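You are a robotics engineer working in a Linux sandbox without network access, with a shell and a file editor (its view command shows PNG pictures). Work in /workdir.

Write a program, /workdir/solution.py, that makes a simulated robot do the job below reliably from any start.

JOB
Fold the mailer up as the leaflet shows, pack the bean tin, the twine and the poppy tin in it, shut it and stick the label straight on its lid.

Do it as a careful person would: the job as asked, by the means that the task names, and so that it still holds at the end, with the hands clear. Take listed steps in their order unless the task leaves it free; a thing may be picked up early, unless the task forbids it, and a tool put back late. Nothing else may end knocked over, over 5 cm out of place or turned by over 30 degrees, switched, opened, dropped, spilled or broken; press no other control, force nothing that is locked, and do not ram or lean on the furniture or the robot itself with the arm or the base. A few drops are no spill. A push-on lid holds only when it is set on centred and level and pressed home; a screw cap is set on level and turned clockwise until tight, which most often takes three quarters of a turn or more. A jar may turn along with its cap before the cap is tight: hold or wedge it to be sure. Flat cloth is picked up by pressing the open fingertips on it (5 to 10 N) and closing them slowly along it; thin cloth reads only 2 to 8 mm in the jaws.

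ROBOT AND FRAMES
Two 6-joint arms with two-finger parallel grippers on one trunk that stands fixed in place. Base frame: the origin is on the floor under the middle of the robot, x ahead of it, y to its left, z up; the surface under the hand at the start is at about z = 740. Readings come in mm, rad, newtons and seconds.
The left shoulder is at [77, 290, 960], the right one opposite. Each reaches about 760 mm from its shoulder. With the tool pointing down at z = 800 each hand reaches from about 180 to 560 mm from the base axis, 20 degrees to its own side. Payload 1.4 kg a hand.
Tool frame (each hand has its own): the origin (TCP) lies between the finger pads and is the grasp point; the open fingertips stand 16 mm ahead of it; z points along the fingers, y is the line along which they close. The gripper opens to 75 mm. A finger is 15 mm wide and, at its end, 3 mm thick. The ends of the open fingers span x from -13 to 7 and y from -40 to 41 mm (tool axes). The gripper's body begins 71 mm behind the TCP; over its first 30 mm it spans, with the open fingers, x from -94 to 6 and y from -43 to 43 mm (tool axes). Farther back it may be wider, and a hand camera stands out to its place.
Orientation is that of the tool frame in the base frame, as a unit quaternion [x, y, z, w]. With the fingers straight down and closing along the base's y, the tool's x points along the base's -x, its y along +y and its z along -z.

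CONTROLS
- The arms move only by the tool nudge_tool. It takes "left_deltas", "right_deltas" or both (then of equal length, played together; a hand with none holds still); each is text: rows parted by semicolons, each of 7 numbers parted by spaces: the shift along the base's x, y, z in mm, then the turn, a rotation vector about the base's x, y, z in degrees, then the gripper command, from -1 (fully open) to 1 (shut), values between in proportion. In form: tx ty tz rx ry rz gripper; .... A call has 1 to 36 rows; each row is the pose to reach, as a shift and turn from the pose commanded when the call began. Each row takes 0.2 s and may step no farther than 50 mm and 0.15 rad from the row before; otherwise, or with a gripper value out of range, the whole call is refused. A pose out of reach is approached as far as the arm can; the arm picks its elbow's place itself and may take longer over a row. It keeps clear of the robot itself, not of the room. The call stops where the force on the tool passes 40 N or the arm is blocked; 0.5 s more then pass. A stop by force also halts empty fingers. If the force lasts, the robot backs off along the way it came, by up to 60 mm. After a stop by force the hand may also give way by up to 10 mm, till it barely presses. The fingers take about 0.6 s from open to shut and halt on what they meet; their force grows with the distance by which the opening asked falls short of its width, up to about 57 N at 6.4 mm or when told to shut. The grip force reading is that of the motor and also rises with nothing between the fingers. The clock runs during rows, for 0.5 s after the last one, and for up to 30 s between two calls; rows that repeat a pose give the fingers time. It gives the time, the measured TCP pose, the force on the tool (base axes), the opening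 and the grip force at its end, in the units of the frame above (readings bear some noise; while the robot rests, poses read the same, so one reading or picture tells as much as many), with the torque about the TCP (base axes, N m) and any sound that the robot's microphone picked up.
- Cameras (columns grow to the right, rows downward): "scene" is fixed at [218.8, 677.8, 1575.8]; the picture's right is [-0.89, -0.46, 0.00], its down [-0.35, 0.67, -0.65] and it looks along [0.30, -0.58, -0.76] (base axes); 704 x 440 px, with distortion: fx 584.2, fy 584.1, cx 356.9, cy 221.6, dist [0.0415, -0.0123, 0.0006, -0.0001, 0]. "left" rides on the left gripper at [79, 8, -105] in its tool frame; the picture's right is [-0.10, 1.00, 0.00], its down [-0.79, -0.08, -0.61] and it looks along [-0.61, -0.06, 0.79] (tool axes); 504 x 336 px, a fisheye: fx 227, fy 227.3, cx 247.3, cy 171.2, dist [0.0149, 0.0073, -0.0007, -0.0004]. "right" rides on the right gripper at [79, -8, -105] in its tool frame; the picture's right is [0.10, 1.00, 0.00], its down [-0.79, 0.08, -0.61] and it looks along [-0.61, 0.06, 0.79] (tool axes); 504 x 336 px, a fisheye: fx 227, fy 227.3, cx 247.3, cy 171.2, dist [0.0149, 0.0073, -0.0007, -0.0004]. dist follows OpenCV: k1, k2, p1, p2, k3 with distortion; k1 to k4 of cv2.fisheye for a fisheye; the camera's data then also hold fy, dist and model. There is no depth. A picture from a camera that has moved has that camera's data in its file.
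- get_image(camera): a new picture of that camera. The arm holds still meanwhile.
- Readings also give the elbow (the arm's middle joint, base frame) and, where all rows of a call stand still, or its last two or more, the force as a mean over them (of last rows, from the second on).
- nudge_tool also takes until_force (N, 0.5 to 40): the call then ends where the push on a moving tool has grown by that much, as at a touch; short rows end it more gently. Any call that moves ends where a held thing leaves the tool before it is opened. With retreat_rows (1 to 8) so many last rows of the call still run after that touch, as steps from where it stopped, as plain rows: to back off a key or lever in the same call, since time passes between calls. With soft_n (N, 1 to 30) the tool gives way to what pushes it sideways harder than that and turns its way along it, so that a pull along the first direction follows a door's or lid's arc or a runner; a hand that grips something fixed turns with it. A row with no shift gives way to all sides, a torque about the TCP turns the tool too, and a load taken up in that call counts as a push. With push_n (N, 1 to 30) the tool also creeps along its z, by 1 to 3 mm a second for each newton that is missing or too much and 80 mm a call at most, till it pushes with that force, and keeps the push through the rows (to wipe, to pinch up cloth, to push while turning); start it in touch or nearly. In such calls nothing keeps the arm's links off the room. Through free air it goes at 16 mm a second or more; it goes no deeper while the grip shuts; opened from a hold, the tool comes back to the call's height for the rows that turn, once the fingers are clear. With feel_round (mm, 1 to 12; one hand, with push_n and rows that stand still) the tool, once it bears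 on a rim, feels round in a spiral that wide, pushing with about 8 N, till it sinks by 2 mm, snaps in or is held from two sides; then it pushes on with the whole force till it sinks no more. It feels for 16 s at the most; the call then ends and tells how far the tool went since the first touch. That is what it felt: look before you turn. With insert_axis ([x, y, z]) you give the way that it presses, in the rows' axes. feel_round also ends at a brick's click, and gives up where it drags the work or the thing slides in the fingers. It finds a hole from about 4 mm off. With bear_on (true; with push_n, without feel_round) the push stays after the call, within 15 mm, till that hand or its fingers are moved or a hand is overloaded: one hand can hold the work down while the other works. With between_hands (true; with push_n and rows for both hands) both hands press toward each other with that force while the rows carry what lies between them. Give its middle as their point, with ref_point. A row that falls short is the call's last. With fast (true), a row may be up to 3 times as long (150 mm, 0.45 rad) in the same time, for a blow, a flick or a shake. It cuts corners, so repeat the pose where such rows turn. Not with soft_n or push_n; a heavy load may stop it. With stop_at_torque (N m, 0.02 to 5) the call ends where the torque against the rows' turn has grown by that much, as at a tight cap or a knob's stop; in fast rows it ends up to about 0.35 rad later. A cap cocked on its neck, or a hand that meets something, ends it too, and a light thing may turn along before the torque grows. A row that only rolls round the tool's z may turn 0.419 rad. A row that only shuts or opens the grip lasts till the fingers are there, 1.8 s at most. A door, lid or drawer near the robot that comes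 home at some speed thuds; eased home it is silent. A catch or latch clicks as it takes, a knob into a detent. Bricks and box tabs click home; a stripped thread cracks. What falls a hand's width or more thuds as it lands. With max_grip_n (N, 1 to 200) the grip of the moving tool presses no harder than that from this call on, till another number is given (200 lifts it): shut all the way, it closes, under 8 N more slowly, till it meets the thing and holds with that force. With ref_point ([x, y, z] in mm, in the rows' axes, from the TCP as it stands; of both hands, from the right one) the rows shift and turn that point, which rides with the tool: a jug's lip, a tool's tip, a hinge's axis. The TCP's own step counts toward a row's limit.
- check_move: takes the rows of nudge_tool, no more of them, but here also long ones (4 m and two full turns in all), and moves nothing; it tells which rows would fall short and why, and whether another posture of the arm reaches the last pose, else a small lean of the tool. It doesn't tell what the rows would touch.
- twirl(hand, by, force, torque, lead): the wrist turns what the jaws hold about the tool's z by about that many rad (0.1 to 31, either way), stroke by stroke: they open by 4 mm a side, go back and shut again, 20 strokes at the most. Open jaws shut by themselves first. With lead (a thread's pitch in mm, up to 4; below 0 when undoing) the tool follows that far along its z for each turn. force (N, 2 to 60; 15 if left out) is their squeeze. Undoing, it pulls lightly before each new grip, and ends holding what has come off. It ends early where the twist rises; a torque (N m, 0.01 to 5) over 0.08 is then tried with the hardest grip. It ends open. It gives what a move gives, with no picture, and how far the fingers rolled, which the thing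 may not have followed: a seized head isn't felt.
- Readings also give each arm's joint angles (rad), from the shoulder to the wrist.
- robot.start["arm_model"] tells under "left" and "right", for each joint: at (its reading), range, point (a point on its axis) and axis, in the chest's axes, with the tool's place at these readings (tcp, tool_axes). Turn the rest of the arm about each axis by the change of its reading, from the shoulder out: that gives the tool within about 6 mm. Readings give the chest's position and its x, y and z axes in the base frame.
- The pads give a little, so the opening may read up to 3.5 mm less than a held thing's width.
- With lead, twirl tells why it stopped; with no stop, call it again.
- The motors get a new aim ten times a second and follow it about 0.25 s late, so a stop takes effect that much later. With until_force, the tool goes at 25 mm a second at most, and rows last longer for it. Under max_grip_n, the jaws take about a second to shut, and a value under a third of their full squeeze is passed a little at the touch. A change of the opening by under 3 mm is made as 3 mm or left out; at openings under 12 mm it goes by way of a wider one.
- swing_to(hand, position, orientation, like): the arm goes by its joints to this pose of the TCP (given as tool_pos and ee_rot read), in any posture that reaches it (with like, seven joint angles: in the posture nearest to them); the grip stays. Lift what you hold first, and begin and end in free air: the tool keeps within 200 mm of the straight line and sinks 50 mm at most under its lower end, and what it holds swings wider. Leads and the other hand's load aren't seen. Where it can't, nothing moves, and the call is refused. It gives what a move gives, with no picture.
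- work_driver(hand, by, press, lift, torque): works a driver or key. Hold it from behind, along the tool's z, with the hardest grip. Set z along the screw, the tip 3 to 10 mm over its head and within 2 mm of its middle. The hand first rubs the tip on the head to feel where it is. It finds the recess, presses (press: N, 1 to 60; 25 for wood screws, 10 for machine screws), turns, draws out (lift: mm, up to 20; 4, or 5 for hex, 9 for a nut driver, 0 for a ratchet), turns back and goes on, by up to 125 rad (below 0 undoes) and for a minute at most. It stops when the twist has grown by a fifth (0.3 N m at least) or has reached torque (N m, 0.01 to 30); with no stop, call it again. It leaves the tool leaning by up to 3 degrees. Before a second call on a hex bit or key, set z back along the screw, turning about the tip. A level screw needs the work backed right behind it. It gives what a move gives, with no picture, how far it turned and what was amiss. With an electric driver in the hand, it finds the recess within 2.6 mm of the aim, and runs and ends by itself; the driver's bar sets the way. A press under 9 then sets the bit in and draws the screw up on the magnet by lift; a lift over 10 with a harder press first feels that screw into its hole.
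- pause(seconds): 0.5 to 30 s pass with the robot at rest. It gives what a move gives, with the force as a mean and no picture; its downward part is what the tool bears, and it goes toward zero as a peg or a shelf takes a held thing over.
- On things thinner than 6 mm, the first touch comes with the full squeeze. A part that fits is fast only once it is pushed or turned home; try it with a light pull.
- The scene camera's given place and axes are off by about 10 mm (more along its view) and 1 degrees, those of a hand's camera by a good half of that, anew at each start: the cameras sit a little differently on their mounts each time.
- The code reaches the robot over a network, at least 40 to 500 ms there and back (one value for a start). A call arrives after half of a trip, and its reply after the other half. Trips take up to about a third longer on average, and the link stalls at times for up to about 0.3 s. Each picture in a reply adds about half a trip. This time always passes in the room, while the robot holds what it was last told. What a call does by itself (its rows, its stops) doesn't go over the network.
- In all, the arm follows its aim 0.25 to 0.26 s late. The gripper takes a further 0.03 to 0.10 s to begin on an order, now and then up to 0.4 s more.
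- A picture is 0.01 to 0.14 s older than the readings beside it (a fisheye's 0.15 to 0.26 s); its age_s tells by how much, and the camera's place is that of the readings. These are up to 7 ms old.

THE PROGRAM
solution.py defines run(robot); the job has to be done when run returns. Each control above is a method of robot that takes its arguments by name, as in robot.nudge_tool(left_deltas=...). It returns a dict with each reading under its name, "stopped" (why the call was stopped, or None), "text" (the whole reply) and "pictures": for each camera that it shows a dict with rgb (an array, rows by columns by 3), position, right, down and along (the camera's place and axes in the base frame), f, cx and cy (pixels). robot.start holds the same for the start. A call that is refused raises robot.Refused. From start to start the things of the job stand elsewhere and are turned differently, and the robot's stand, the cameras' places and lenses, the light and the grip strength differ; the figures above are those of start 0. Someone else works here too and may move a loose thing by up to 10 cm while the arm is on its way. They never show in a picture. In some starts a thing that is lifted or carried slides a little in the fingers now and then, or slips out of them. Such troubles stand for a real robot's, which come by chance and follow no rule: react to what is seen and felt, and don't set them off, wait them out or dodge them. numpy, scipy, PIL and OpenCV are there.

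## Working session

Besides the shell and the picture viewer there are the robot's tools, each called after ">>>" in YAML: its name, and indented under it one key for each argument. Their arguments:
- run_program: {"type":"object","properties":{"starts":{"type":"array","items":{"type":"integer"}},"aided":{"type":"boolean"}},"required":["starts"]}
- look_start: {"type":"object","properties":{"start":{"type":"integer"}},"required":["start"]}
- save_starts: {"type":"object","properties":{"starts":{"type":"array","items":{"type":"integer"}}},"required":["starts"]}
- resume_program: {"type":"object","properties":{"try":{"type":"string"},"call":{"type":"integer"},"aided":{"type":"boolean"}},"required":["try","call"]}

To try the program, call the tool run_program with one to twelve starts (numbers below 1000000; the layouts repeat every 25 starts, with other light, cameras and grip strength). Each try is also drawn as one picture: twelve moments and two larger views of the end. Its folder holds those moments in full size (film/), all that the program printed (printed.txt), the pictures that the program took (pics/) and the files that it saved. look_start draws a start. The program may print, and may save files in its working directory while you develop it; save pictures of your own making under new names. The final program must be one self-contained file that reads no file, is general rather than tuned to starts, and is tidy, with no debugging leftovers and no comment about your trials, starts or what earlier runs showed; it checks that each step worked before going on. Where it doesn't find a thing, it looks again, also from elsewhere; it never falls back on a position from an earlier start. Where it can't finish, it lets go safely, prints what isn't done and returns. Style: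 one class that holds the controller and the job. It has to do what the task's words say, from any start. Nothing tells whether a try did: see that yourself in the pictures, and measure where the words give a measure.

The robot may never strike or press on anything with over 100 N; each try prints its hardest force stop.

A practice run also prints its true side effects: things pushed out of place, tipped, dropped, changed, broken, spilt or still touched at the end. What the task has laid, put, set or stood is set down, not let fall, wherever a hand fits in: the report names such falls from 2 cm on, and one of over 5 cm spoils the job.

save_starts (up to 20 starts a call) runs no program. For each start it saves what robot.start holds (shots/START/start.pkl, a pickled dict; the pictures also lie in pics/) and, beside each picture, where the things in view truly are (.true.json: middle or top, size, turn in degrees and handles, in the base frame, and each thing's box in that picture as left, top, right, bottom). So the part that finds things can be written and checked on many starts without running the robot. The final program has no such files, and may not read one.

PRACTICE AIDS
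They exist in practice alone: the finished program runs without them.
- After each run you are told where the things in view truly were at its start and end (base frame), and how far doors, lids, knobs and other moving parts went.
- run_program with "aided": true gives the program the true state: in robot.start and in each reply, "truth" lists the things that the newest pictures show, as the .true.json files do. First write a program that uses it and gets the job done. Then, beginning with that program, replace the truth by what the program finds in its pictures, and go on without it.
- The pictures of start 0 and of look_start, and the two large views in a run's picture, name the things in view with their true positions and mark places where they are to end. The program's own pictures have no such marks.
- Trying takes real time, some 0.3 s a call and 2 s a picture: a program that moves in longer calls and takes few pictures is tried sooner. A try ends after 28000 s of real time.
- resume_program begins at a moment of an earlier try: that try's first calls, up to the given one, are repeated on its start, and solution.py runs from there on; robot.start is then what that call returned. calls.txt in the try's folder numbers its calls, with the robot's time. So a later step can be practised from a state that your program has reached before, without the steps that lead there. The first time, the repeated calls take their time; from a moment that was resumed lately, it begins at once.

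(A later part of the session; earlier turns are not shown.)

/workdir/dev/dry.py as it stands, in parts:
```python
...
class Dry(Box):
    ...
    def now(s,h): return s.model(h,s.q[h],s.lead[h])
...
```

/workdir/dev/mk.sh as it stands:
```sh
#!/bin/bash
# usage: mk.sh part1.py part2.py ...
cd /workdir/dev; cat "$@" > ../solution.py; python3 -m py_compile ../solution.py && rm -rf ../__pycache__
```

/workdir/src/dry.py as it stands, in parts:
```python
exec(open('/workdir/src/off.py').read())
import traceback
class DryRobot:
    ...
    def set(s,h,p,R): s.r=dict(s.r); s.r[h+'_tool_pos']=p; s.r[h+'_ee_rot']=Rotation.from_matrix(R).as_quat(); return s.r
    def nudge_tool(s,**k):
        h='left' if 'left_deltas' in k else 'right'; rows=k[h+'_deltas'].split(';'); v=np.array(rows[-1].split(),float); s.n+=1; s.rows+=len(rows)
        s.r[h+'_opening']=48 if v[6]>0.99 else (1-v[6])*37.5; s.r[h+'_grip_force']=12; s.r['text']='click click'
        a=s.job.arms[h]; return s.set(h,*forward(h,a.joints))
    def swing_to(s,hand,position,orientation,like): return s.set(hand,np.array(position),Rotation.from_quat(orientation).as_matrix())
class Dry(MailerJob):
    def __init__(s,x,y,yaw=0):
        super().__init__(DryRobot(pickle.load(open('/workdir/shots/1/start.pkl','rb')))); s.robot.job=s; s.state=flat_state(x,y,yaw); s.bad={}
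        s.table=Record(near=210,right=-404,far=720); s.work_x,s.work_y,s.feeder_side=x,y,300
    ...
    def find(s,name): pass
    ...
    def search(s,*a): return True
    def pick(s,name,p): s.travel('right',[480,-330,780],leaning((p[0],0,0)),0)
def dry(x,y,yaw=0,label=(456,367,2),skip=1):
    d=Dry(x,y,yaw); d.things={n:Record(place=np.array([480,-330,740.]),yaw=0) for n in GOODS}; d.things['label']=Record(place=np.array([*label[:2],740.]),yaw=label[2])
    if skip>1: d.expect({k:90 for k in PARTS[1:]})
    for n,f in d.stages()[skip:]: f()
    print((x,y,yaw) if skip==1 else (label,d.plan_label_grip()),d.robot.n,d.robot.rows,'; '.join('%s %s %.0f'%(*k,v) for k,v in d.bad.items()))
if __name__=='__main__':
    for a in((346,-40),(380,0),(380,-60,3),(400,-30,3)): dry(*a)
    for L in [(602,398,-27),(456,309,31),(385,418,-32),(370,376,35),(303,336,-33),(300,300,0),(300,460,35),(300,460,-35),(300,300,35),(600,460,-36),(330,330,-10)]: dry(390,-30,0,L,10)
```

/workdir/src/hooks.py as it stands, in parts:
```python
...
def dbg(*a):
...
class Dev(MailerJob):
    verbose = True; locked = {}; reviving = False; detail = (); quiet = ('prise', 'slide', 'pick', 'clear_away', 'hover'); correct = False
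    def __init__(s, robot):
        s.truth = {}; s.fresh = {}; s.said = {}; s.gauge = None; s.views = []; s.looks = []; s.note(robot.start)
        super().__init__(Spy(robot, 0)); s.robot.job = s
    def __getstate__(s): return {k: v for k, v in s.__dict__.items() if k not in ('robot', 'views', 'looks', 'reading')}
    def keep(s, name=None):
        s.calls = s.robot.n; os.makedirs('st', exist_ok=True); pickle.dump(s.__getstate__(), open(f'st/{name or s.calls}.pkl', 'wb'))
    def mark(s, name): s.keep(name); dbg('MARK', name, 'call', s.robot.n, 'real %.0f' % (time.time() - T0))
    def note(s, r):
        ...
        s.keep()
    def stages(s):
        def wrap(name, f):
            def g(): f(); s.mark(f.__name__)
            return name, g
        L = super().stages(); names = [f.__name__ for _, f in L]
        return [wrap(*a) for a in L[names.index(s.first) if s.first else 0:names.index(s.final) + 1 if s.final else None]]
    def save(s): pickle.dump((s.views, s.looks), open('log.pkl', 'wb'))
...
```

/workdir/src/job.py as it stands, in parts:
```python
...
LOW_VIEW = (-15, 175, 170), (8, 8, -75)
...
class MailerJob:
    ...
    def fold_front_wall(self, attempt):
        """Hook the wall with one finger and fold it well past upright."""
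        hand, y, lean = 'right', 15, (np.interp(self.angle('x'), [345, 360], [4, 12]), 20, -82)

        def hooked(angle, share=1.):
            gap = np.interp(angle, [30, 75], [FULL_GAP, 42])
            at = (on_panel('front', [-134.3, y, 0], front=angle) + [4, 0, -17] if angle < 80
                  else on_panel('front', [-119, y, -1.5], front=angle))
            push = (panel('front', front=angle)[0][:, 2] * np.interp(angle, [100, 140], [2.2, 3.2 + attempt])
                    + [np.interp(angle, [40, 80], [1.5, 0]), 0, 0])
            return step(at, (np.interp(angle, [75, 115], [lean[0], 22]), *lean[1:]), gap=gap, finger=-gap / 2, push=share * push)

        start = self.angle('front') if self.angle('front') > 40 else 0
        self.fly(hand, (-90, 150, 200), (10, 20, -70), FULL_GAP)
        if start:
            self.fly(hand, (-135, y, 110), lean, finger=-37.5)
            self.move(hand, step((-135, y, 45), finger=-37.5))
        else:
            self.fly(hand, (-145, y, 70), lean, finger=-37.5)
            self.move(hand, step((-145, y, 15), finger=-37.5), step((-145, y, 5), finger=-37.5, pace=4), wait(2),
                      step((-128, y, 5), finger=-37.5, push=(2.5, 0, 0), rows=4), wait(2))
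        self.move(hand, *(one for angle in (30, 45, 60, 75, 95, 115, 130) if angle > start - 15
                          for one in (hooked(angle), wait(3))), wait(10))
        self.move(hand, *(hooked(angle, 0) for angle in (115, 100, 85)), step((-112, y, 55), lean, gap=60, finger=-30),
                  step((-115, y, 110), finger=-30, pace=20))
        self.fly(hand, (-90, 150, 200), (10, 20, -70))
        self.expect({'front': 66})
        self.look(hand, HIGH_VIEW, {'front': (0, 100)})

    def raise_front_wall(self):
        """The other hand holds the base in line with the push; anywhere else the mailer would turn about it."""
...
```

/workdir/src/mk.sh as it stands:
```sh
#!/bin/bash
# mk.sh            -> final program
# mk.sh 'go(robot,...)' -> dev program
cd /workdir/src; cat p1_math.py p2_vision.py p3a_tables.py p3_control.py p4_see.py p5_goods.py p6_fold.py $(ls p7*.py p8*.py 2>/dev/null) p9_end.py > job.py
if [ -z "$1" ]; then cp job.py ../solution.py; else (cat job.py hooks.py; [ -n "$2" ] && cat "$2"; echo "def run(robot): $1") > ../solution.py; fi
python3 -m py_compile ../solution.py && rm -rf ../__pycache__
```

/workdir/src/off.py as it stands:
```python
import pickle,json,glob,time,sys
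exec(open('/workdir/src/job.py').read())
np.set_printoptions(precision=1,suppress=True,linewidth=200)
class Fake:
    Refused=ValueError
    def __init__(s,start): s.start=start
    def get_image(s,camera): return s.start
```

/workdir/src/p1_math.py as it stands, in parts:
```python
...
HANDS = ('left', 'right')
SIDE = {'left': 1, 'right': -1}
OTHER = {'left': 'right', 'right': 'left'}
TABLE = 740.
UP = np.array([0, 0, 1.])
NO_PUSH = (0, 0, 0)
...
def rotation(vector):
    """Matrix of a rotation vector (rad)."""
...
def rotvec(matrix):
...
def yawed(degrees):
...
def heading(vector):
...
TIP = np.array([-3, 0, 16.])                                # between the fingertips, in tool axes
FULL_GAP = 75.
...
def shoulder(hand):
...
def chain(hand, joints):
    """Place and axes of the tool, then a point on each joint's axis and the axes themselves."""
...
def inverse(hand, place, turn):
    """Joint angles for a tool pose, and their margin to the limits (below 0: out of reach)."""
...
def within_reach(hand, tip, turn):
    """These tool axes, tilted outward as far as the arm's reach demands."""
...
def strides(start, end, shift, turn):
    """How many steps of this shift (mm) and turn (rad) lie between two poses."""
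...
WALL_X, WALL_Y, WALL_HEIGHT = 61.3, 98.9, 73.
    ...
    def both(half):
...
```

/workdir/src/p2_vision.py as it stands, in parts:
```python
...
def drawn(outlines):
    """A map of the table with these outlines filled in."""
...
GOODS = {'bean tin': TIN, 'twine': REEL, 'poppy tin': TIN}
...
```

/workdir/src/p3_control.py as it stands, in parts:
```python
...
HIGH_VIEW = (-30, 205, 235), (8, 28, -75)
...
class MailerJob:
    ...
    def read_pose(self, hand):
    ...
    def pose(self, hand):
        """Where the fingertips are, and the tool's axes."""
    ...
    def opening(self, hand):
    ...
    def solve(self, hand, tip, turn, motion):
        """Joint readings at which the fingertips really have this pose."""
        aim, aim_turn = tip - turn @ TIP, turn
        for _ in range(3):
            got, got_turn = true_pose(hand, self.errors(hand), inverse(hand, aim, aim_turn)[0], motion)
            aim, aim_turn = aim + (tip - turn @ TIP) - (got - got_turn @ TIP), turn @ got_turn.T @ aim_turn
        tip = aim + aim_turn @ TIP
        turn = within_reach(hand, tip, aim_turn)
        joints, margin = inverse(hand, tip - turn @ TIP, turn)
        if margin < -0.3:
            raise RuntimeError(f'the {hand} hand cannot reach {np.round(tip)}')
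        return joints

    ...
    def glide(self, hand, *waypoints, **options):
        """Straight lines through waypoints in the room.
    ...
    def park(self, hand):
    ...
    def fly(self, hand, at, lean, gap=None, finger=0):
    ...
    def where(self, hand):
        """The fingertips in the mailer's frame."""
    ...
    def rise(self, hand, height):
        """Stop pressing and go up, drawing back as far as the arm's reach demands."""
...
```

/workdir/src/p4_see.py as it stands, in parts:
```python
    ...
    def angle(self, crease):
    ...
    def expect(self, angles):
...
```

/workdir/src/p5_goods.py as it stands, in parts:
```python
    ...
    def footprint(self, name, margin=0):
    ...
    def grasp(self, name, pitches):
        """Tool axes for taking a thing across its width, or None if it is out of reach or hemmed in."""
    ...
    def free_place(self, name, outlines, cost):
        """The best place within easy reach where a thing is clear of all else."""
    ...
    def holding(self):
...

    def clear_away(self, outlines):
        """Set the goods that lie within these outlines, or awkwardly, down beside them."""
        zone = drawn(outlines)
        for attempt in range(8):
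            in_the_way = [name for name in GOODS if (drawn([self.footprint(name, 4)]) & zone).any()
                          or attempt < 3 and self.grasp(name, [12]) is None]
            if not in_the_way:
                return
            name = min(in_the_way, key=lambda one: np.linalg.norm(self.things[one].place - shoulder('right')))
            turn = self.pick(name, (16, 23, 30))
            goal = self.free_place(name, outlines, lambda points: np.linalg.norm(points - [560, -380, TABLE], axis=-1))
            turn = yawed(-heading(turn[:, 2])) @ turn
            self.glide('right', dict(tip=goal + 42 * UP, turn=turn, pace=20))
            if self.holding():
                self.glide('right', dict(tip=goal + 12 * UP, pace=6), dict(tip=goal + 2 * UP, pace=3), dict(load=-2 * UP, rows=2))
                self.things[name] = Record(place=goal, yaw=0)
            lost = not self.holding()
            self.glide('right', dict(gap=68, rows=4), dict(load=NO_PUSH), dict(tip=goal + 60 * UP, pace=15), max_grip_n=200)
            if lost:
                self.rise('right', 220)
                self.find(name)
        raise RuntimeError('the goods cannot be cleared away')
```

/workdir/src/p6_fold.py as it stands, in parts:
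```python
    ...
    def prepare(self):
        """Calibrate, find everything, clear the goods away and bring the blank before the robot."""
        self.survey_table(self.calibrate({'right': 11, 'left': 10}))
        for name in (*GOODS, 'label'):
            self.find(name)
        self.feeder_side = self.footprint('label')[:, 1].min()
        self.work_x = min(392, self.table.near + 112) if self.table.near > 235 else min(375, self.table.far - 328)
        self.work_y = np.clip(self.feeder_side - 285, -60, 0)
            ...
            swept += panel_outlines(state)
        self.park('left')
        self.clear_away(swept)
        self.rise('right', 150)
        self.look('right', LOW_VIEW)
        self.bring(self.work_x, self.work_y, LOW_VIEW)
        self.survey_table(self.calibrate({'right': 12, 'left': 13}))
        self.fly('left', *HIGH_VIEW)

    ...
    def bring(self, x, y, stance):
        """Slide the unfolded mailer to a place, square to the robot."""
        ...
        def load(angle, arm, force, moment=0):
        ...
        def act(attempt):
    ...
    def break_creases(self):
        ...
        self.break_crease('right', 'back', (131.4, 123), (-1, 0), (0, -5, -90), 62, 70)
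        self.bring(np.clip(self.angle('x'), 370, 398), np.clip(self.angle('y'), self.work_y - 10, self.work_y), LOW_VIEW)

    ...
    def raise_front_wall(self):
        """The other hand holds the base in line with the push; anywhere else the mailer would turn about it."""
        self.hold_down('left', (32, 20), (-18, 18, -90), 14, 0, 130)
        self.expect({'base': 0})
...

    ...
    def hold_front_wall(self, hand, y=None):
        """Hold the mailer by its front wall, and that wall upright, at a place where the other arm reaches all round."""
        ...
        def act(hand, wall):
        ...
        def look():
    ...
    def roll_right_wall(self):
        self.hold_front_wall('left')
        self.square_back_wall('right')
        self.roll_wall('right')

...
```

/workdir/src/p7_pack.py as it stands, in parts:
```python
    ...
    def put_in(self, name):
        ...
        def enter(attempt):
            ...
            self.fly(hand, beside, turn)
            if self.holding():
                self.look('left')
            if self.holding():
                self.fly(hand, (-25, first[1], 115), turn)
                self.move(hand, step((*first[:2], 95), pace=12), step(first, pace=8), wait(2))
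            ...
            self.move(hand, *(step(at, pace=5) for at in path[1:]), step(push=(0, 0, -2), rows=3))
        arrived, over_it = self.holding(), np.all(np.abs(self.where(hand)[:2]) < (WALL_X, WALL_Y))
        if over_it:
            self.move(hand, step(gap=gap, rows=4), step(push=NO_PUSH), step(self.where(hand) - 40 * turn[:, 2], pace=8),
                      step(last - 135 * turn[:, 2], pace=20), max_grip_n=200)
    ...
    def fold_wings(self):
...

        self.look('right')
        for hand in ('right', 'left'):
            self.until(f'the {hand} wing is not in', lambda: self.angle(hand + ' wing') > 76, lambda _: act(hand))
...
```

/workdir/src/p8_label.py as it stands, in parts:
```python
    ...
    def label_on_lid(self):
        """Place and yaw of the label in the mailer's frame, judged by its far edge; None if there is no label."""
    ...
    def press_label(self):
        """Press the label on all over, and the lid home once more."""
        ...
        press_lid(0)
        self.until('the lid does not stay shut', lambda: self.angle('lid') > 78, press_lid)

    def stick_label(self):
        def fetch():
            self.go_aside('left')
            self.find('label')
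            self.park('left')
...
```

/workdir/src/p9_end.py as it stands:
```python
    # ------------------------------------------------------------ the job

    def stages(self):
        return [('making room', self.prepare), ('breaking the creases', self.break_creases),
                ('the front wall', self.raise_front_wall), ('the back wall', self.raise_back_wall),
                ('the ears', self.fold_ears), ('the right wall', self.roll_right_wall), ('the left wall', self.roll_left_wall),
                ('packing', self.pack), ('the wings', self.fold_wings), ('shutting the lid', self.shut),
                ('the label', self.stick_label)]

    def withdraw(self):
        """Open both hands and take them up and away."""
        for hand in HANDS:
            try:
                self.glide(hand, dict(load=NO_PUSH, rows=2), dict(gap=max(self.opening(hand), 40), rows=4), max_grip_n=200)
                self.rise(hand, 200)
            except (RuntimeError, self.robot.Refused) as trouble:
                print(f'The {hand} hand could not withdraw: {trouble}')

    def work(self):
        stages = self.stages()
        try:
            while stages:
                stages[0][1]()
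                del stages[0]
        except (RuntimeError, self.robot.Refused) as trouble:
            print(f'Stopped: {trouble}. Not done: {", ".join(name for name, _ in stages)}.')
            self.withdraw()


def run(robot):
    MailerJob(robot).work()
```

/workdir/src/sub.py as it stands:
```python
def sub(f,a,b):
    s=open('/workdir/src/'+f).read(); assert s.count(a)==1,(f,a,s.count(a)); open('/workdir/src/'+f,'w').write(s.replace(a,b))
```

```bash
cd /workdir/src; python3 - <<'E'
from sub import sub
sub('p6_fold.py',"""        self.hold_front_wall('left')
        self.square_back_wall('right')
""","""        self.hold_front_wall('left')
""")
sub('p5_goods.py',"""        \"\"\"Take a thing by its sides and lift it; gives the tool's axes in the grasp.\"\"\"""","""        \"\"\"Take a thing by its sides and lift it.\"\"\"""")
sub('p5_goods.py',"""            if self.holding():
                return turn
""","""            if self.holding():
                self.carried = name, turn
                return
""")
s=open('p5_goods.py').read(); i=s.index("    def clear_away(self")
s=s[:i]+'''    def set_aside(self, outlines=()):
        """Set the thing in the hand down at a free place; if it is lost on the way, find where it lies."""
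        (name, turn), self.carried = self.carried, None
        goal = self.free_place(name, outlines, lambda points: np.linalg.norm(points - [560, -380, TABLE], axis=-1))
        above = np.r_[goal[:2], self.arms['right'].goal[0][2]]
        self.glide('right', dict(tip=above, turn=yawed(-heading(turn[:, 2])) @ turn, pace=20))
        if self.holding():
            self.glide('right', dict(tip=goal + 12 * UP, pace=6), dict(tip=goal + 2 * UP, pace=3), dict(load=-2 * UP, rows=2))
            self.things[name] = Record(place=goal, yaw=0)
        lost = not self.holding()
        self.glide('right', dict(gap=68, rows=4), dict(load=NO_PUSH), dict(tip=goal + 60 * UP, pace=15), max_grip_n=200)
        if lost:
            self.rise('right', 220)
            self.find(name)

    def clear_away(self, outlines):
        """Set the goods that lie within these outlines, or awkwardly, down beside them."""
        zone = drawn(outlines)
        for attempt in range(8):
            in_the_way = [name for name in GOODS if (drawn([self.footprint(name, 4)]) & zone).any()
                          or attempt < 3 and self.grasp(name, [12]) is None]
            if not in_the_way:
                return
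            self.pick(min(in_the_way, key=lambda name: np.linalg.norm(self.things[name].place - shoulder('right'))), (16, 23, 30))
            self.set_aside(outlines)
        raise RuntimeError('the goods cannot be cleared away')
'''
open('p5_goods.py','w').write(s)
sub('p7_pack.py',"""        arrived, over_it = self.holding(), np.all(np.abs(self.where(hand)[:2]) < (WALL_X, WALL_Y))
""","""        arrived, over_it = self.holding(), np.all(np.abs(self.where(hand)[:2]) < (WALL_X, WALL_Y))
        self.carried = None
""")
sub('p8_label.py',"""        \"\"\"Press the label on all over, and the lid home once more.\"\"\"""","""        \"\"\"Press the label on all over and the lid home once more, and check both.\"\"\"""")
sub('p8_label.py',"""        self.look('right')
        self.fly('right', (30, 44, 125)""","""        self.park('left')
        self.look('right')
        self.fly('right', (30, 44, 125)""")
sub('p8_label.py',"""        self.until('the lid does not stay shut', lambda: self.angle('lid') > 78, press_lid)
""","""        self.until('the lid does not stay shut', lambda: self.angle('lid') > 78, press_lid)
        seen = self.label_on_lid()
        self.fly('right', *HIGH_VIEW)
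        if seen is None or abs(seen.yaw) > 5:
            raise RuntimeError('the label is not straight on the lid')
""")
sub('p8_label.py',"""        self.park('left')
        self.press_label()
        seen = self.label_on_lid()
        self.fly('right', *HIGH_VIEW)
        if seen is None or abs(seen.yaw) > 5:
            raise RuntimeError('the label is not straight on the lid')
""","")
open('p9_end.py','w').write('''
    # ------------------------------------------------------------ the job

    def stages(self):
        return [('making room', self.prepare), ('breaking the creases', self.break_creases),
                ('the front wall', self.raise_front_wall), ('the back wall', self.raise_back_wall),
                ('the ears', self.fold_ears), ('the right wall', self.roll_right_wall), ('the left wall', self.roll_left_wall),
                ('packing', self.pack), ('the wings', self.fold_wings), ('shutting the lid', self.shut),
                ('laying the label', self.stick_label), ('pressing the label on', self.press_label)]

    def withdraw(self):
        """Set down what is carried, open both hands and take them up."""
        self.holder = None
        for hand in HANDS:
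            try:
                if hand == 'right' and self.carried and self.holding():
                    self.rise(hand, 130)
                    self.set_aside()
                self.glide(hand, dict(load=NO_PUSH, rows=2), dict(gap=max(self.opening(hand), 40), rows=4), max_grip_n=200)
                self.rise(hand, 200)
            except (RuntimeError, self.robot.Refused) as trouble:
                print(f'The {hand} hand could not withdraw: {trouble}')
        self.carried = None

    def take_stock(self):
        """After a setback, see how the mailer stands now."""
        self.fly('left', *HIGH_VIEW)
        self.look('right', HIGH_VIEW, {'front': (0, 100), 'back': (0, 100)})

    def carry_out(self, name, stage):
        """Run a stage, and after a setback once more; False if it stays undone."""
        for attempt in range(2):
            try:
                if attempt and stage != self.prepare:
                    self.take_stock()
                stage()
                return True
            except (RuntimeError, ValueError, self.robot.Refused) as trouble:
                print(f'Setback in {name}: {trouble}.')
                self.withdraw()
        return False

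    def work(self):
        stages = self.stages()
        while stages and self.carry_out(*stages[0]):
            del stages[0]
        if stages:
            print(f'Not done: {", ".join(name for name, _ in stages)}.')


def run(robot):
    MailerJob(robot).work()
''')
sub('hooks.py',"""    def stages(s):
        def wrap(name, f):
            def g(): f(); s.mark(f.__name__)
            return name, g
        L = super().stages(); names = [f.__name__ for _, f in L]
        return [wrap(*a) for a in L[""","""    def carry_out(s, name, stage):
        ok = super().carry_out(name, stage)
        if ok: s.mark(stage.__name__)
        s.save(); return ok
    def withdraw(s): dbg('SETBACK', traceback.format_exc().strip().split('\\n')[-1], [f.name for f in traceback.extract_tb(__import__('sys').exc_info()[2])]); super().withdraw()
    def stages(s):
        L = super().stages(); names = [f.__name__ for _, f in L]
        return [a for a in L[""")
sub('hooks.py',"verbose = True; locked = {};","verbose = True; holder = carried = None; locked = {};")
sub('dry.py',"    def pick(s,name,p): s.travel","""    def bring(s,*a): pass
    def play(s,hand,plan,**o):
        tag=[f.name for f in traceback.extract_stack() if f.name not in('flag','solve','play','glide','move','sweep','travel','fly','<lambda>','<genexpr>','insist','look','until')][-1]
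        s.robot.poses=[]; other=s.arms[OTHER[hand]]; ok=super().play(hand,plan,**o)
        s.log.append((tag,hand,s.robot.poses,(*other.sent,1-2*other.gap/FULL_GAP),[j for j,*_ in plan],other.joints,s.state.copy())); return ok
    def pick(s,name,p): s.travel""")
sub('dry.py',"s.bad={}","s.bad={}; s.log=[]")
sub('dry.py',"        a=s.job.arms[h]; return","""        p0,R0=s.job.arms[h].sent; s.poses+=[(p0+w[:3],rotation(np.radians(w[3:6]))@R0,w[6]) for w in (np.array(r.split(),float) for r in rows)]
        a=s.job.arms[h]; return""")
sub('dry.py',"    def bring(s,*a): pass\n","""    def bring(s,*a): pass
    def carry(s,hand,x,y,yaw,press): super().carry(hand,x+s.off[0],y+s.off[1],yaw+s.off[2],press)
    def until(s,what,done,act,tries=3):
        if 'slid into' in what: return act(0)
        return super().until(what,done,act,tries)
    def seat_strip(s,hand):
        super().seat_strip(hand); s.seats+=1; return s.seats%2==0
    def fold_ear(s,hand,wall):
        super().fold_ear(hand,wall); s.expect({'back':70} if wall=='back' else {})
    def square_back_wall(s,hand):
        try: super().square_back_wall(hand)
        except RuntimeError: s.expect({'back':87})
""")
sub('dry.py',"""def dry(x,y,yaw=0,label=(456,367,2),skip=1):
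    d=Dry(x,y,yaw);""","""def dry(x,y,yaw=0,label=(456,367,2),skip=1,off=(0,0,0)):
    d=Dry(x,y,yaw); d.off=off; d.seats=0;""")
sub('dry.py',"for k,v in d.bad.items()))\n","for k,v in d.bad.items()))\n    return d\n")
sub('dry.py',"((346,-40),(380,0),(380,-60,3),(400,-30,3))","((361,-40),(380,0),(380,-60,3),(400,-30,3))")
E
./mk.sh; time python3 dry.py
```

```text
(361, -40, 0) 341 3494 hold_down l j4 0; fold_front_wall r trunk 1; rise l tilt 1; swing_lid_shut l span 0
(380, 0, 0) 341 3497 prise r tilt 1; prise r j4 0; hold_down l j4 0; rise l tilt 1; swing_lid_shut l span 0
(380, -60, 3) 341 3494 hold_down l tilt 4; rise l j4 0; swing_lid_shut l span 0
(400, -30, 3) 341 3502 prise r tilt 3; prise r span 0; prise r j4 0; hold_down l tilt 4; rise l j4 0; reach_behind_lid r span 0; reach_behind_lid r tilt 1; fold_back_wall r span 0; swing_lid_shut l span 0
((602, 398, -27), (1, 90, 62)) 39 550 
((456, 309, 31), (1, -90, 62)) 34 472 
((385, 418, -32), (1, 90, 62)) 39 550 
((370, 376, 35), (-1, -90, 62)) 34 478 
((303, 336, -33), (1, 90, 54)) 39 550 peel_label l trunk 5
((300, 300, 0), (-1, -90, 30)) 34 477 peel_label l trunk 16
((300, 460, 35), (-1, -90, 38)) 34 479 
((300, 460, -35), (1, 90, 54)) 39 553 peel_label l trunk 5
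((300, 300, 35), (-1, -90, 54)) 34 472 peel_label l trunk 5
((600, 460, -36), (1, 90, 62)) 39 551 approach_label l span 0
((330, 330, -10), (1, 90, 46)) 39 551 peel_label l trunk 3
real	0m27.980s
user	0m25.654s
sys	0m0.275s
```

```bash
cd /workdir/src; cat > mkprobe.py <<'E'
__name__='x'
exec(open('/workdir/src/dry.py').read())
def balls(hand,pose):
    place,turn,points,_=chain(hand,inverse(hand,*pose[:2])[0]); links=np.vstack([np.linspace(points[k],points[k+1],6) for k in (1,2,3)])
    parts=np.array([(-44,0,-140,45),(-44,0,-85,62),(-20,0,-35,40),(85,0,-113,30)])
    return np.vstack([np.c_[links,np.full(len(links),50)],np.c_[place+parts[:,:3]@turn.T,parts[:,3]]])
def gap(a,b): return (np.linalg.norm(a[:,None,:3]-b[None,:,:3],axis=-1)-a[:,None,3]-b[None,:,3]).min()
only=sys.argv[1:]; out=[]
for cfg,off in (((361,0,3.5),(-12,20,4)),((361,-70,-3.5),(-12,-20,-4)),((405,15,-3.5),(12,20,-4)),((405,-70,3.5),(12,-20,4)),((361,15,-3.5),(-12,20,-4))):
    d=dry(*cfg,off=off); seen=set()
    for tag,hand,poses,other,_,_,st in d.log:
        if only and tag not in only: continue
        B=balls(OTHER[hand],other); g=[gap(balls(hand,p),B) for p in poses]
        keep=[]
        for p,v in zip(poses,g):
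            if v<35 and (not keep or strides(keep[-1],p,8,0.06)>1): keep.append(p)
        key=(tag,hand,len(keep),round(min(g)))
        if keep and key not in seen:
            seen.add(key); keep=keep[::1+len(keep)//30]; out.append((tuple(np.round(st[[0,1,5]])),tag,hand,keep,other,min(g)))
pickle.dump(out,open('/tmp/probe.pkl','wb')); print(len(out))
E
cat > x6.py <<'E'
def rows_to(start, poses):
    return ';'.join(' '.join('%.2f' % v for v in (*(p - start[0]), *np.degrees(rotvec(t @ start[1].T)), np.clip(g, -1, 1))) for p, t, g in poses)
def probe(d):
    S = {h: (*d.read_pose(h), -1) for h in HANDS}
    for cfg, tag, hand, poses, other, g in pickle.load(open('/tmp/probe.pkl', 'rb')):
        o = OTHER[hand]; far = (np.array([270, 400 * SIDE[hand], 985.]), S[hand][1], -1); res = []
        for shift in (20, 0):
            O = (other[0] + [0, shift * SIDE[hand], 0], *other[1:]); out = (poses[0][0] + [0, 60 * SIDE[hand], 30], *poses[0][1:])
            try: text = d.robot.robot.check_move(**{hand + '_deltas': rows_to(S[hand], [far, far, out] + poses), o + '_deltas': rows_to(S[o], [S[o]] + [O] * (len(poses) + 2))})['text']
            except Exception as e: text = 'would fall short: refused %s' % e
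            bad = [l for l in text.split('\n') if 'fall short' in l]
            if not bad: break
            res.append('%d: %s' % (shift, ' / '.join(b.replace('hand would fall short', '').replace('the arm would meet', '')[:100] for b in bad)))
        if res: dbg('%d %d %d' % cfg, tag, hand, len(poses), 'g %.0f' % g, ' || '.join(res))
E
time python3 mkprobe.py; ./mk.sh "go(robot,extra=probe,limit=600)" x6.py
```

```text
(361, 0, 3.5) 341 3489 
(361, -70, -3.5) 341 3486 hold_down l tilt 5; fold_front_wall r trunk 4; rise l j4 0; fold_tuck l tilt 1; fold_tuck l j4 0; swing_lid_shut l tilt 2; swing_lid_shut l span 0
(405, 15, -3.5) 341 3500 prise r tilt 5; prise r span 0; hold_down l tilt 5; rise l j4 0; rise l tilt 1; fold_tuck l j4 0; fold_tuck l tilt 3; swing_lid_shut l tilt 1Traceback (most recent call last):
  File "/workdir/src/mkprobe.py", line 10, in <module>
    d=dry(*cfg,off=off); seen=set()
  File "<string>", line 57, in dry
  File "<string>", line 1545, in raise_front_wall
  File "<string>", line 940, in hold_down
  File "<string>", line 907, in fly
  File "<string>", line 859, in travel
  File "<string>", line 27, in solve
  File "<string>", line 768, in solve
RuntimeError: the left hand cannot reach [ 512. -106.  901.]

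real	0m19.155s
user	0m17.396s
sys	0m0.125s
```

```bash
cd /workdir/src; python3 - <<'E'
from sub import sub
sub('p3_control.py',"""        aim, aim_turn = tip - turn @ TIP, turn
""","""        turn = within_reach(hand, tip, turn)
        aim, aim_turn = tip - turn @ TIP, turn
""")
sub('p6_fold.py',"(-18, 18, -90), 14, 0, 130)","(-18, 18, -90), 14, 0, 85)")
sub('p6_fold.py',"np.clip(self.angle('x'), 370, 398), np.clip(self.angle('y'), self.work_y - 10, self.work_y)","np.clip(self.angle('x'), 372, 390), self.work_y")
E
./mk.sh; sed -i 's/(405,15,-3.5)/(400,15,-3.5)/; s/(405,-70,3.5)/(400,-70,3.5)/' mkprobe.py; time python3 mkprobe.py; ./mk.sh "go(robot,extra=probe,limit=600)" x6.py
```

```text
(361, 0, 3.5) 341 3488 
(361, -70, -3.5) 341 3482 hold_down l tilt 1; fold_front_wall r trunk 4; rise l j4 0; fold_tuck l tilt 1; fold_tuck l j4 0; swing_lid_shut l tilt 2; swing_lid_shut l span 0
(400, 15, -3.5) 341 3496 prise r tilt 4; prise r span 0; hold_down l j4 0; rise l j4 0; fold_tuck l j4 0; fold_tuck l tilt 3; swing_lid_shut l tilt 1
(400, -70, 3.5) 341 3487 prise r j4 0; prise l tilt 1; prise r tilt 1; hold_down l tilt 5; bear_down l tilt 2; rise l tilt 2; rise l span 0; reach_behind_lid r tilt 11; reach_behind_lid r span 0; fold_back_wall r tilt 2; fold_back_wall r span 0; fold_ear r tilt 2; nudge r span 0; nudge r tilt 11; fold_wing r j4 0; swing_lid_shut l tilt 4; swing_lid_shut l span 0
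(361, 15, -3.5) 341 3494 fold_front_wall r trunk 4; rise l j4 0; fold_tuck l j4 0
65
real	0m29.583s
user	0m28.570s
sys	0m0.168s
```

>>> run_program:
  starts: [0]
  aided: true

```text
start 0: the program ran to its end; ended at 26 s after 91 calls; force stops 0; side effects: none; picture: runs/085_start0/film.png
truly, at the start (base frame, mm): mailer middle [453.0, 92.0, 741.0], turned -62.0 degrees; bean tin middle [424.0, -198.0, 748.0], turned 145.0 degrees; mailer inside top [456.0, 94.0, 743.0], turned -62.0 degrees; twine middle [483.0, -294.0, 749.0], turned -147.0 degrees; poppy tin middle [308.0, -147.0, 748.0], turned -114.0 degrees; label middle [602.0, 398.0, 815.0], turned -117.0 degrees; mailer left front ear middle [309.0, 154.0, 741.0], turned to -0.0 degrees (shut 90.0, open 0.0); mailer front wall middle [367.0, 46.0, 741.0], turned to 0.0 degrees (shut 90.0, open 0.0); mailer left outer wall middle [389.0, 211.0, 741.0], turned to 0.0 degrees (shut 90.0, open 0.0); mailer left wall top middle [370.0, 246.0, 741.0], turned to 0.0 degrees (shut 90.0, open 0.0); mailer left inner wall middle [351.0, 281.0, 741.0], turned to 0.0 degrees (shut 90.0, open 0.0); mailer left back ear middle [480.0, 246.0, 741.0], turned to 0.0 degrees (shut 90.0, open 0.0); mailer right front ear middle [426.0, -62.0, 741.0], turned to -0.0 degrees (shut 90.0, open 0.0); mailer back wall middle [539.0, 139.0, 741.0], turned to -0.0 degrees (shut 90.0, open 0.0); mailer right outer wall middle [517.0, -27.0, 741.0], turned to 0.0 degrees (shut 90.0, open 0.0); mailer right wall top middle [536.0, -62.0, 741.0], turned to 0.0 degrees (shut 90.0, open 0.0)
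truly, at the end (base frame, mm): mailer middle [453.0, 92.0, 741.0], turned -62.0 degrees; bean tin middle [424.0, -198.0, 748.0], turned 145.0 degrees; mailer inside top [456.0, 94.0, 743.0], turned -62.0 degrees; twine middle [483.0, -294.0, 749.0], turned -147.0 degrees; poppy tin middle [308.0, -147.0, 748.0], turned -114.0 degrees; label middle [602.0, 398.0, 815.0], turned -117.0 degrees; mailer left front ear middle [309.0, 154.0, 741.0], turned to -0.0 degrees (shut 90.0, open 0.0); mailer front wall middle [367.0, 46.0, 741.0], turned to 0.0 degrees (shut 90.0, open 0.0); mailer left outer wall middle [389.0, 211.0, 741.0], turned to 0.0 degrees (shut 90.0, open 0.0); mailer left wall top middle [370.0, 246.0, 741.0], turned to 0.0 degrees (shut 90.0, open 0.0); mailer left inner wall middle [351.0, 281.0, 741.0], turned to 0.0 degrees (shut 90.0, open 0.0); mailer left back ear middle [480.0, 246.0, 741.0], turned to 0.0 degrees (shut 90.0, open 0.0); mailer right front ear middle [426.0, -62.0, 741.0], turned to -0.0 degrees (shut 90.0, open 0.0); mailer back wall middle [539.0, 139.0, 741.0], turned to -0.0 degrees (shut 90.0, open 0.0); mailer right outer wall middle [517.0, -27.0, 741.0], turned to 0.0 degrees (shut 90.0, open 0.0); mailer right wall top middle [536.0, -62.0, 741.0], turned to 0.0 degrees (shut 90.0, open 0.0)
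truly, parts that move: mailer left front ear turns from 90 (shut) to 0 (open) degrees: -0 at the start, -0 to -0 on the way, -0 at the end; mailer front wall turns from 90 (shut) to 0 (open) degrees: 0 at the start, 0 to 0 on the way, 0 at the end; mailer left outer wall turns from 90 (shut) to 0 (open) degrees: 0 at the start, 0 to 0 on the way, 0 at the end; mailer left wall top turns from 90 (shut) to 0 (open) degrees: 0 at the start, 0 to 0 on the way, 0 at the end; mailer left inner wall turns from 90 (shut) to 0 (open) degrees: 0 at the start, 0 to 0 on the way, 0 at the end; mailer left back ear turns from 90 (shut) to 0 (open) degrees: 0 at the start, 0 to 0 on the way, 0 at the end; mailer right front ear turns from 90 (shut) to 0 (open) degrees: -0 at the start, -0 to -0 on the way, -0 at the end; mailer back wall turns from 90 (shut) to 0 (open) degrees: -0 at the start, -0 to -0 on the way, -0 at the end
```

```bash
cd /workdir; ls runs | tail -1; cat runs/085*/dbg.txt | cut -c1-260
```

```text
085_start0
361 0 4 prise right 9 g 13 20: right : row 4, 5, 6, 7, 8, 9, 10, 11, 12 (row 4:  the other arm; short by 4.0 mm and 0.0 rad; anothe || 0: right : row 6, 7, 8, 9, 10, 11, 12 (row 6:  the other arm; short by 15.0 mm and 0.14 rad; another po
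361 0 4 prise right 9 g -9 20: right : row 5, 6, 7, 8, 9, 10, 11, 12 (row 5:  the other arm; short by 4.0 mm and 0.035 rad; another || 0: right : row 6, 7, 8, 9, 10, 11, 12 (row 6:  the other arm; short by 5.0 mm and 0.035 rad; another po
361 0 4 act right 3 g -1 20: right : row 4, 5, 6 (row 4:  the other arm; short by 51.0 mm and 0.0 rad; another posture of the arm || 0: right : row 5, 6 (row 5:  the other arm; short by 28.0 mm and 0.07 rad; another posture of the arm r
361 -70 -4 fold_front_wall right 7 g -5 20: right : row 10 (row 10:  the other arm; short by 12.0 mm and 0.035 rad; another posture of the arm r
400 15 -4 prise right 10 g -10 20: right : row 4, 5, 6, 7, 8, 9, 10, 11, 12, 13 (row 4:  the other arm; short by 26.0 mm and 0.0 rad; a || 0: right : row 5, 6, 7, 8, 9, 10, 11, 12, 13 (row 5:  the other arm; short by 12.0 mm and 0.105 rad; an
400 15 -4 prise right 6 g 6 20: right : row 3, 4, 5, 6, 7, 8, 9 (row 3:  the other arm; short by 35.0 mm and 0.157 rad; another post || 0: right : row 3, 4, 5, 6, 7, 8, 9 (row 3:  the other arm; short by 8.0 mm and 0.035 rad; another postu
400 15 -4 prise right 2 g 27 20: right : row 3, 4, 5 (row 3:  the other arm; short by 12.0 mm and 0.052 rad; another posture of the a || 0: right : row 4, 5 (row 4:  the other arm; short by 50.0 mm and 0.0 rad; another posture of the arm re
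400 15 -4 prise right 1 g 34 20: right : row 4 (row 4:  the other arm; short by 63.0 mm and 0.0 rad; another posture of the arm reach || 0: right : row 4 (row 4:  the other arm; short by 40.0 mm and 0.0 rad; another posture of the arm reach
400 15 -4 prise right 3 g 21 20: right : row 4, 5, 6 (row 4:  the other arm; short by 62.0 mm and 0.0 rad; another posture of the arm || 0: right : row 4, 5, 6 (row 4:  the other arm; short by 36.0 mm and 0.0 rad; another posture of the arm
400 15 -4 prise right 4 g 24 20: right : row 4, 5, 6, 7 (row 4:  the other arm; short by 24.0 mm and 0.0 rad; another posture of the 
400 15 -4 prise right 1 g 32 20: right : row 4 (row 4:  the other arm; short by 7.0 mm and 0.0 rad; another posture of the arm reache
400 15 -4 prise right 7 g 24 20: right : row 4, 5, 6, 7, 8, 9, 10 (row 4:  the other arm; short by 6.0 mm and 0.0 rad; another postur
400 15 -4 prise right 9 g -28 20: right : row 6, 7, 8, 9, 10, 11, 12 (row 6:  the other arm; short by 3.0 mm and 0.035 rad; another po || 0: right : row 7, 8, 9, 10, 11, 12 (row 7:  the other arm; short by 6.0 mm and 0.052 rad; another postu
400 15 -4 act right 4 g -14 20: right : row 4, 5, 6 (row 4:  the other arm; short by 66.0 mm and 0.0 rad; another posture of the arm || 0: right : row 4, 5 (row 4:  the other arm; short by 46.0 mm and 0.0 rad; another posture of the arm re
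400 15 -4 fold_front_wall right 8 g -10 20: right : row 4, 5, 6, 7, 8, 11 (row 4:  the other arm; short by 19.0 mm and 0.0 rad; another posture  || 0: right : row 5, 6 (row 5:  the other arm; short by 6.0 mm and 0.0 rad; another posture of the arm rea
400 15 -4 fold_front_wall right 8 g 3 20: right : row 5, 6, 7, 8, 9, 10, 11 (row 5:  the other arm; short by 4.0 mm and 0.0 rad; another postu || 0: right : row 7, 8, 9, 10, 11 (row 7:  the other arm; short by 12.0 mm and 0.052 rad; another posture 
400 -70 4 fold_front_wall right 7 g -2 20: left : row 2, 3, 4, 5, 6, 7, 8, 9, 10 (row 2: the arm can't take that pose from this posture; short  / right : row 8, 9, 10 (row 8:  the other arm; short by 11.0 mm and 0.052 rad; another posture of the  || 0: right :
400 -70 4 fold_front_wall right 4 g 15 20: left : row 2, 3, 4, 5, 6, 7 (row 2: the arm can't take that pose from this posture; short by 9.0 mm  / right : row 4, 6, 7 (row 4:  the other arm; short by 12.0 mm and 0.0 rad; another posture of the arm
361 15 -4 prise right 11 g -3 20: right : row 4, 5, 6, 7, 8, 9, 10, 11, 12, 13, 14 (row 4:  the other arm; short by 10.0 mm and 0.0 ra || 0: right : row 6, 7, 8, 9, 10, 11, 12, 13, 14 (row 6:  the other arm; short by 6.0 mm and 0.052 rad; an
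361 15 -4 prise right 3 g 25 20: right : row 3, 4, 5, 6 (row 3:  the other arm; short by 39.0 mm and 0.175 rad; another posture of th || 0: right : row 3, 4, 5, 6 (row 3:  the other arm; short by 13.0 mm and 0.052 rad; another posture of th
361 15 -4 prise right 1 g 34 20: right : row 3, 4 (row 3:  the other arm; short by 7.0 mm and 0.035 rad; another posture of the arm r || 0: right : row 4 (row 4:  the other arm; short by 48.0 mm and 0.0 rad; another posture of the arm reach
361 15 -4 prise right 8 g 21 20: right : row 4, 5, 6, 7, 8, 9, 10, 11 (row 4:  the other arm; short by 10.0 mm and 0.0 rad; another p
361 15 -4 prise right 9 g -28 20: right : row 4, 5, 6, 7, 8, 9, 10, 11, 12 (row 4:  the other arm; short by 14.0 mm and 0.0 rad; anoth || 0: right : row 5, 6, 7, 8, 9, 10, 11, 12 (row 5:  the other arm; short by 5.0 mm and 0.035 rad; another
361 15 -4 act right 4 g -24 20: right : row 4, 5, 6, 7 (row 4:  the other arm; short by 69.0 mm and 0.017 rad; another posture of th || 0: right : row 4, 5, 6, 7 (row 4:  the other arm; short by 28.0 mm and 0.0 rad; another posture of the 
361 15 -4 fold_front_wall right 7 g -13 20: right : row 5 (row 5:  the other arm; short by 13.0 mm and 0.017 rad; no clear posture reaches the l
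361 15 -4 fold_front_wall right 6 g 13 20: right : row 6, 7, 8, 9 (row 6:  the other arm; short by 10.0 mm and 0.035 rad; another posture of th || 0: right : row 8, 9 (row 8:  the other arm; short by 42.0 mm and 0.052 rad; another posture of the arm 
END 0 real 22
```

```bash
cd /workdir/src; cat > /tmp/mk2.py <<'E'
__name__='x'
src=open('/workdir/src/dry.py').read().replace("exec(open('/workdir/src/off.py').read())","exec(OFF)")
out=[]
for name,reps in (('A30/18',[("[4, 12]), 20, -82)","[4, 12]), 30, -82)")]),('B30/28',[("[4, 12]), 20, -82)","[4, 12]), 30, -82)"),("(-18, 18, -90), 14","(-18, 28, -90), 14")]),
                  ('C20/28',[("(-18, 18, -90), 14","(-18, 28, -90), 14")]),('D28/-10,24',[("[4, 12]), 20, -82)","[4, 12]), 28, -82)"),("(-18, 18, -90), 14","(-10, 24, -90), 14")])):
    job=open('/workdir/src/job.py').read()
    for a,b in reps: assert a in job; job=job.replace(a,b)
    OFF=open('/workdir/src/off.py').read().replace("open('/workdir/src/job.py').read()","job")
    exec(src)
    for cfg in ((361,15,-4),(400,15,-4),(361,-60,-4),(400,-60,4),(400,15,4)):
        d=Dry(*cfg); d.fly('left',*HIGH_VIEW); d.fly('right',*LOW_VIEW); d.log=[]; d.raise_front_wall(); print(name,cfg,d.bad)
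        for tag,hand,poses,other,_,_,st in d.log:
            keep=[]
            for p in poses:
                if not keep or strides(keep[-1],p,8,0.06)>1: keep.append(p)
            if tag=='fold_front_wall': out.append((cfg,name+tag[:4],hand,keep[::1+len(keep)//30],other,0))
pickle.dump(out,open('/tmp/probe.pkl','wb')); print(len(out))
E
python3 /tmp/mk2.py | cut -c1-150
```

```text
A30/18 (361, 15, -4) {('fold_front_wall', 'r trunk'): np.float64(4.237461752045363), ('rise', 'l tilt'): np.float64(0.9999999999999969)}
A30/18 (400, 15, -4) {('hold_down', 'l j4'): 0, ('rise', 'l tilt'): np.float64(0.9999999999999984)}
A30/18 (361, -60, -4) {('hold_down', 'l j4'): 0, ('fold_front_wall', 'r trunk'): np.float64(4.237461752045363), ('rise', 'l j4'): 0}
A30/18 (400, -60, 4) {('hold_down', 'l tilt'): np.float64(3.999999999999991), ('hold_down', 'l span'): 0, ('bear_down', 'l tilt'): np.float64(0.999999
A30/18 (400, 15, 4) {('rise', 'l j4'): 0}
B30/28 (361, 15, -4) {('fold_front_wall', 'r trunk'): np.float64(4.237461752045363)}
B30/28 (400, 15, -4) {('rise', 'l tilt'): np.float64(0.9999999999999969)}
B30/28 (361, -60, -4) {('fold_front_wall', 'r trunk'): np.float64(4.237461752045363)}
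B30/28 (400, -60, 4) {}
B30/28 (400, 15, 4) {}
C20/28 (361, 15, -4) {('fold_front_wall', 'r trunk'): np.float64(3.904562964568555)}
C20/28 (400, 15, -4) {('rise', 'l tilt'): np.float64(0.9999999999999969)}
C20/28 (361, -60, -4) {('fold_front_wall', 'r trunk'): np.float64(3.9045629645685267)}
C20/28 (400, -60, 4) {}
C20/28 (400, 15, 4) {}
D28/-10,24 (361, 15, -4) {('fold_front_wall', 'r trunk'): np.float64(4.1917160981971335)}
D28/-10,24 (400, 15, -4) {}
D28/-10,24 (361, -60, -4) {('fold_front_wall', 'r trunk'): np.float64(4.191716098197162)}
D28/-10,24 (400, -60, 4) {}
D28/-10,24 (400, 15, 4) {}
140
```

>>> run_program:
  starts: [0]
  aided: true

```text
start 0: the program ran to its end; ended at 46 s after 160 calls; force stops 0; side effects: none; picture: runs/086_start0/film.png
truly, at the start (base frame, mm): mailer middle [453.0, 92.0, 741.0], turned -62.0 degrees; bean tin middle [424.0, -198.0, 748.0], turned 145.0 degrees; mailer inside top [456.0, 94.0, 743.0], turned -62.0 degrees; twine middle [483.0, -294.0, 749.0], turned -147.0 degrees; poppy tin middle [308.0, -147.0, 748.0], turned -114.0 degrees; label middle [602.0, 398.0, 815.0], turned -117.0 degrees; mailer left front ear middle [309.0, 154.0, 741.0], turned to -0.0 degrees (shut 90.0, open 0.0); mailer front wall middle [367.0, 46.0, 741.0], turned to 0.0 degrees (shut 90.0, open 0.0); mailer left outer wall middle [389.0, 211.0, 741.0], turned to 0.0 degrees (shut 90.0, open 0.0); mailer left wall top middle [370.0, 246.0, 741.0], turned to 0.0 degrees (shut 90.0, open 0.0); mailer left inner wall middle [351.0, 281.0, 741.0], turned to 0.0 degrees (shut 90.0, open 0.0); mailer left back ear middle [480.0, 246.0, 741.0], turned to 0.0 degrees (shut 90.0, open 0.0); mailer right front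 ear middle [426.0, -62.0, 741.0], turned to -0.0 degrees (shut 90.0, open 0.0); mailer back wall middle [539.0, 139.0, 741.0], turned to -0.0 degrees (shut 90.0, open 0.0); mailer right outer wall middle [517.0, -27.0, 741.0], turned to 0.0 degrees (shut 90.0, open 0.0); mailer right wall top middle [536.0, -62.0, 741.0], turned to 0.0 degrees (shut 90.0, open 0.0)
truly, at the end (base frame, mm): mailer middle [453.0, 92.0, 741.0], turned -62.0 degrees; bean tin middle [424.0, -198.0, 748.0], turned 145.0 degrees; mailer inside top [456.0, 94.0, 743.0], turned -62.0 degrees; twine middle [483.0, -294.0, 749.0], turned -147.0 degrees; poppy tin middle [308.0, -147.0, 748.0], turned -114.0 degrees; label middle [602.0, 398.0, 815.0], turned -117.0 degrees; mailer left front ear middle [309.0, 154.0, 741.0], turned to -0.0 degrees (shut 90.0, open 0.0); mailer front wall middle [367.0, 46.0, 741.0], turned to 0.0 degrees (shut 90.0, open 0.0); mailer left outer wall middle [389.0, 211.0, 741.0], turned to 0.0 degrees (shut 90.0, open 0.0); mailer left wall top middle [370.0, 246.0, 741.0], turned to 0.0 degrees (shut 90.0, open 0.0); mailer left inner wall middle [351.0, 281.0, 741.0], turned to 0.0 degrees (shut 90.0, open 0.0); mailer left back ear middle [480.0, 246.0, 741.0], turned to 0.0 degrees (shut 90.0, open 0.0); mailer right front ear middle [426.0, -62.0, 741.0], turned to -0.0 degrees (shut 90.0, open 0.0); mailer back wall middle [539.0, 139.0, 741.0], turned to -0.0 degrees (shut 90.0, open 0.0); mailer right outer wall middle [517.0, -27.0, 741.0], turned to 0.0 degrees (shut 90.0, open 0.0); mailer right wall top middle [536.0, -62.0, 741.0], turned to 0.0 degrees (shut 90.0, open 0.0)
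truly, parts that move: mailer left front ear turns from 90 (shut) to 0 (open) degrees: -0 at the start, -0 to -0 on the way, -0 at the end; mailer front wall turns from 90 (shut) to 0 (open) degrees: 0 at the start, 0 to 0 on the way, 0 at the end; mailer left outer wall turns from 90 (shut) to 0 (open) degrees: 0 at the start, 0 to 0 on the way, 0 at the end; mailer left wall top turns from 90 (shut) to 0 (open) degrees: 0 at the start, 0 to 0 on the way, 0 at the end; mailer left inner wall turns from 90 (shut) to 0 (open) degrees: 0 at the start, 0 to 0 on the way, 0 at the end; mailer left back ear turns from 90 (shut) to 0 (open) degrees: 0 at the start, 0 to 0 on the way, 0 at the end; mailer right front ear turns from 90 (shut) to 0 (open) degrees: -0 at the start, -0 to -0 on the way, -0 at the end; mailer back wall turns from 90 (shut) to 0 (open) degrees: -0 at the start, -0 to -0 on the way, -0 at the end
```

```bash
cd /workdir; cat runs/086*/dbg.txt | sed 's/; another[^|/]*//g; s/; no clear[^|/]*//g' | cut -c1-230
```

```text
400 -60 4 A30/18fold right 3 g 0 20: left : row 2, 3, 4, 5, 6 (row 2: the arm can't take that pose from this posture; short by 4.0 mm and
400 -60 4 A30/18fold right 6 g 0 20: left : row 2, 3, 4, 5, 6, 7, 8, 9 (row 2: the arm can't take that pose from this posture; short by 4
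400 -60 4 A30/18fold right 11 g 0 20: left : row 2, 3, 4, 5, 6, 7, 8, 9, 10, 11, 12, 13, 14 (row 2: the arm can't take that pose from this
400 -60 4 A30/18fold right 9 g 0 20: left : row 2, 3, 4, 5, 6, 7, 8, 9, 10, 11, 12 (row 2: the arm can't take that pose from this posture / right : row 12 (row 12:  the other arm; short by 12.0 mm and 0.035 rad
400 -60 4 A30/18fold right 11 g 0 20: left : row 2, 3, 4, 5, 6, 8, 9, 10, 11, 12, 13, 14 (row 2: the arm can't take that pose from this po
400 -60 4 A30/18fold right 5 g 0 20: left : row 2, 3, 4, 5, 6, 8 (row 2: the arm can't take that pose from this posture; short by 4.0 mm 
400 -60 4 A30/18fold right 3 g 0 20: left : row 2, 3, 4, 5, 6 (row 2: the arm can't take that pose from this posture; short by 4.0 mm and
400 15 -4 C20/28fold right 11 g 0 20: right : row 12, 13, 14 (row 12:  the other arm; short by 13.0 mm and 0.017 rad
400 -60 4 C20/28fold right 9 g 0 20: right : row 12 (row 12:  the other arm; short by 12.0 mm and 0.035 rad
400 15 4 C20/28fold right 9 g 0 20: right : row 12 (row 12:  the other arm; short by 4.0 mm and 0.017 rad
361 15 -4 D28/-10,24fold right 11 g 0 20: right : row 11, 12, 13, 14 (row 11:  the other arm; short by 20.0 mm and 0.087 rad
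361 15 -4 D28/-10,24fold right 11 g 0 20: right : row 4, 6 (row 4:  the other arm; short by 6.0 mm and 0.0 rad
400 15 -4 D28/-10,24fold right 10 g 0 20: right : row 10, 11, 12, 13 (row 10:  the other arm; short by 10.0 mm and 0.035 rad
400 15 -4 D28/-10,24fold right 10 g 0 20: right : row 4, 5, 6, 7 (row 4:  the other arm; short by 10.0 mm and 0.0 rad
361 -60 -4 D28/-10,24fold right 9 g 0 20: right : row 9, 10, 11, 12 (row 9:  the other arm; short by 4.0 mm and 0.017 rad|| 0: right : row 12 (row 12:  the other arm; short by 6.0 mm and 0.017 rad
361 -60 -4 D28/-10,24fold right 9 g 0 20: right : row 4, 6, 7 (row 4:  the other arm; short by 6.0 mm and 0.0 rad
400 -60 4 D28/-10,24fold right 9 g 0 20: right : row 8, 9, 10, 11, 12 (row 8:  the other arm; short by 7.0 mm and 0.0 rad
400 -60 4 D28/-10,24fold right 11 g 0 20: right : row 4, 5, 6, 7 (row 4:  the other arm; short by 11.0 mm and 0.0 rad
400 15 4 D28/-10,24fold right 9 g 0 20: right : row 8, 9, 10, 11, 12 (row 8:  the other arm; short by 6.0 mm and 0.0 rad
400 15 4 D28/-10,24fold right 10 g 0 20: right : row 4, 5, 6, 7 (row 4:  the other arm; short by 11.0 mm and 0.0 rad
END 0 real 39
```

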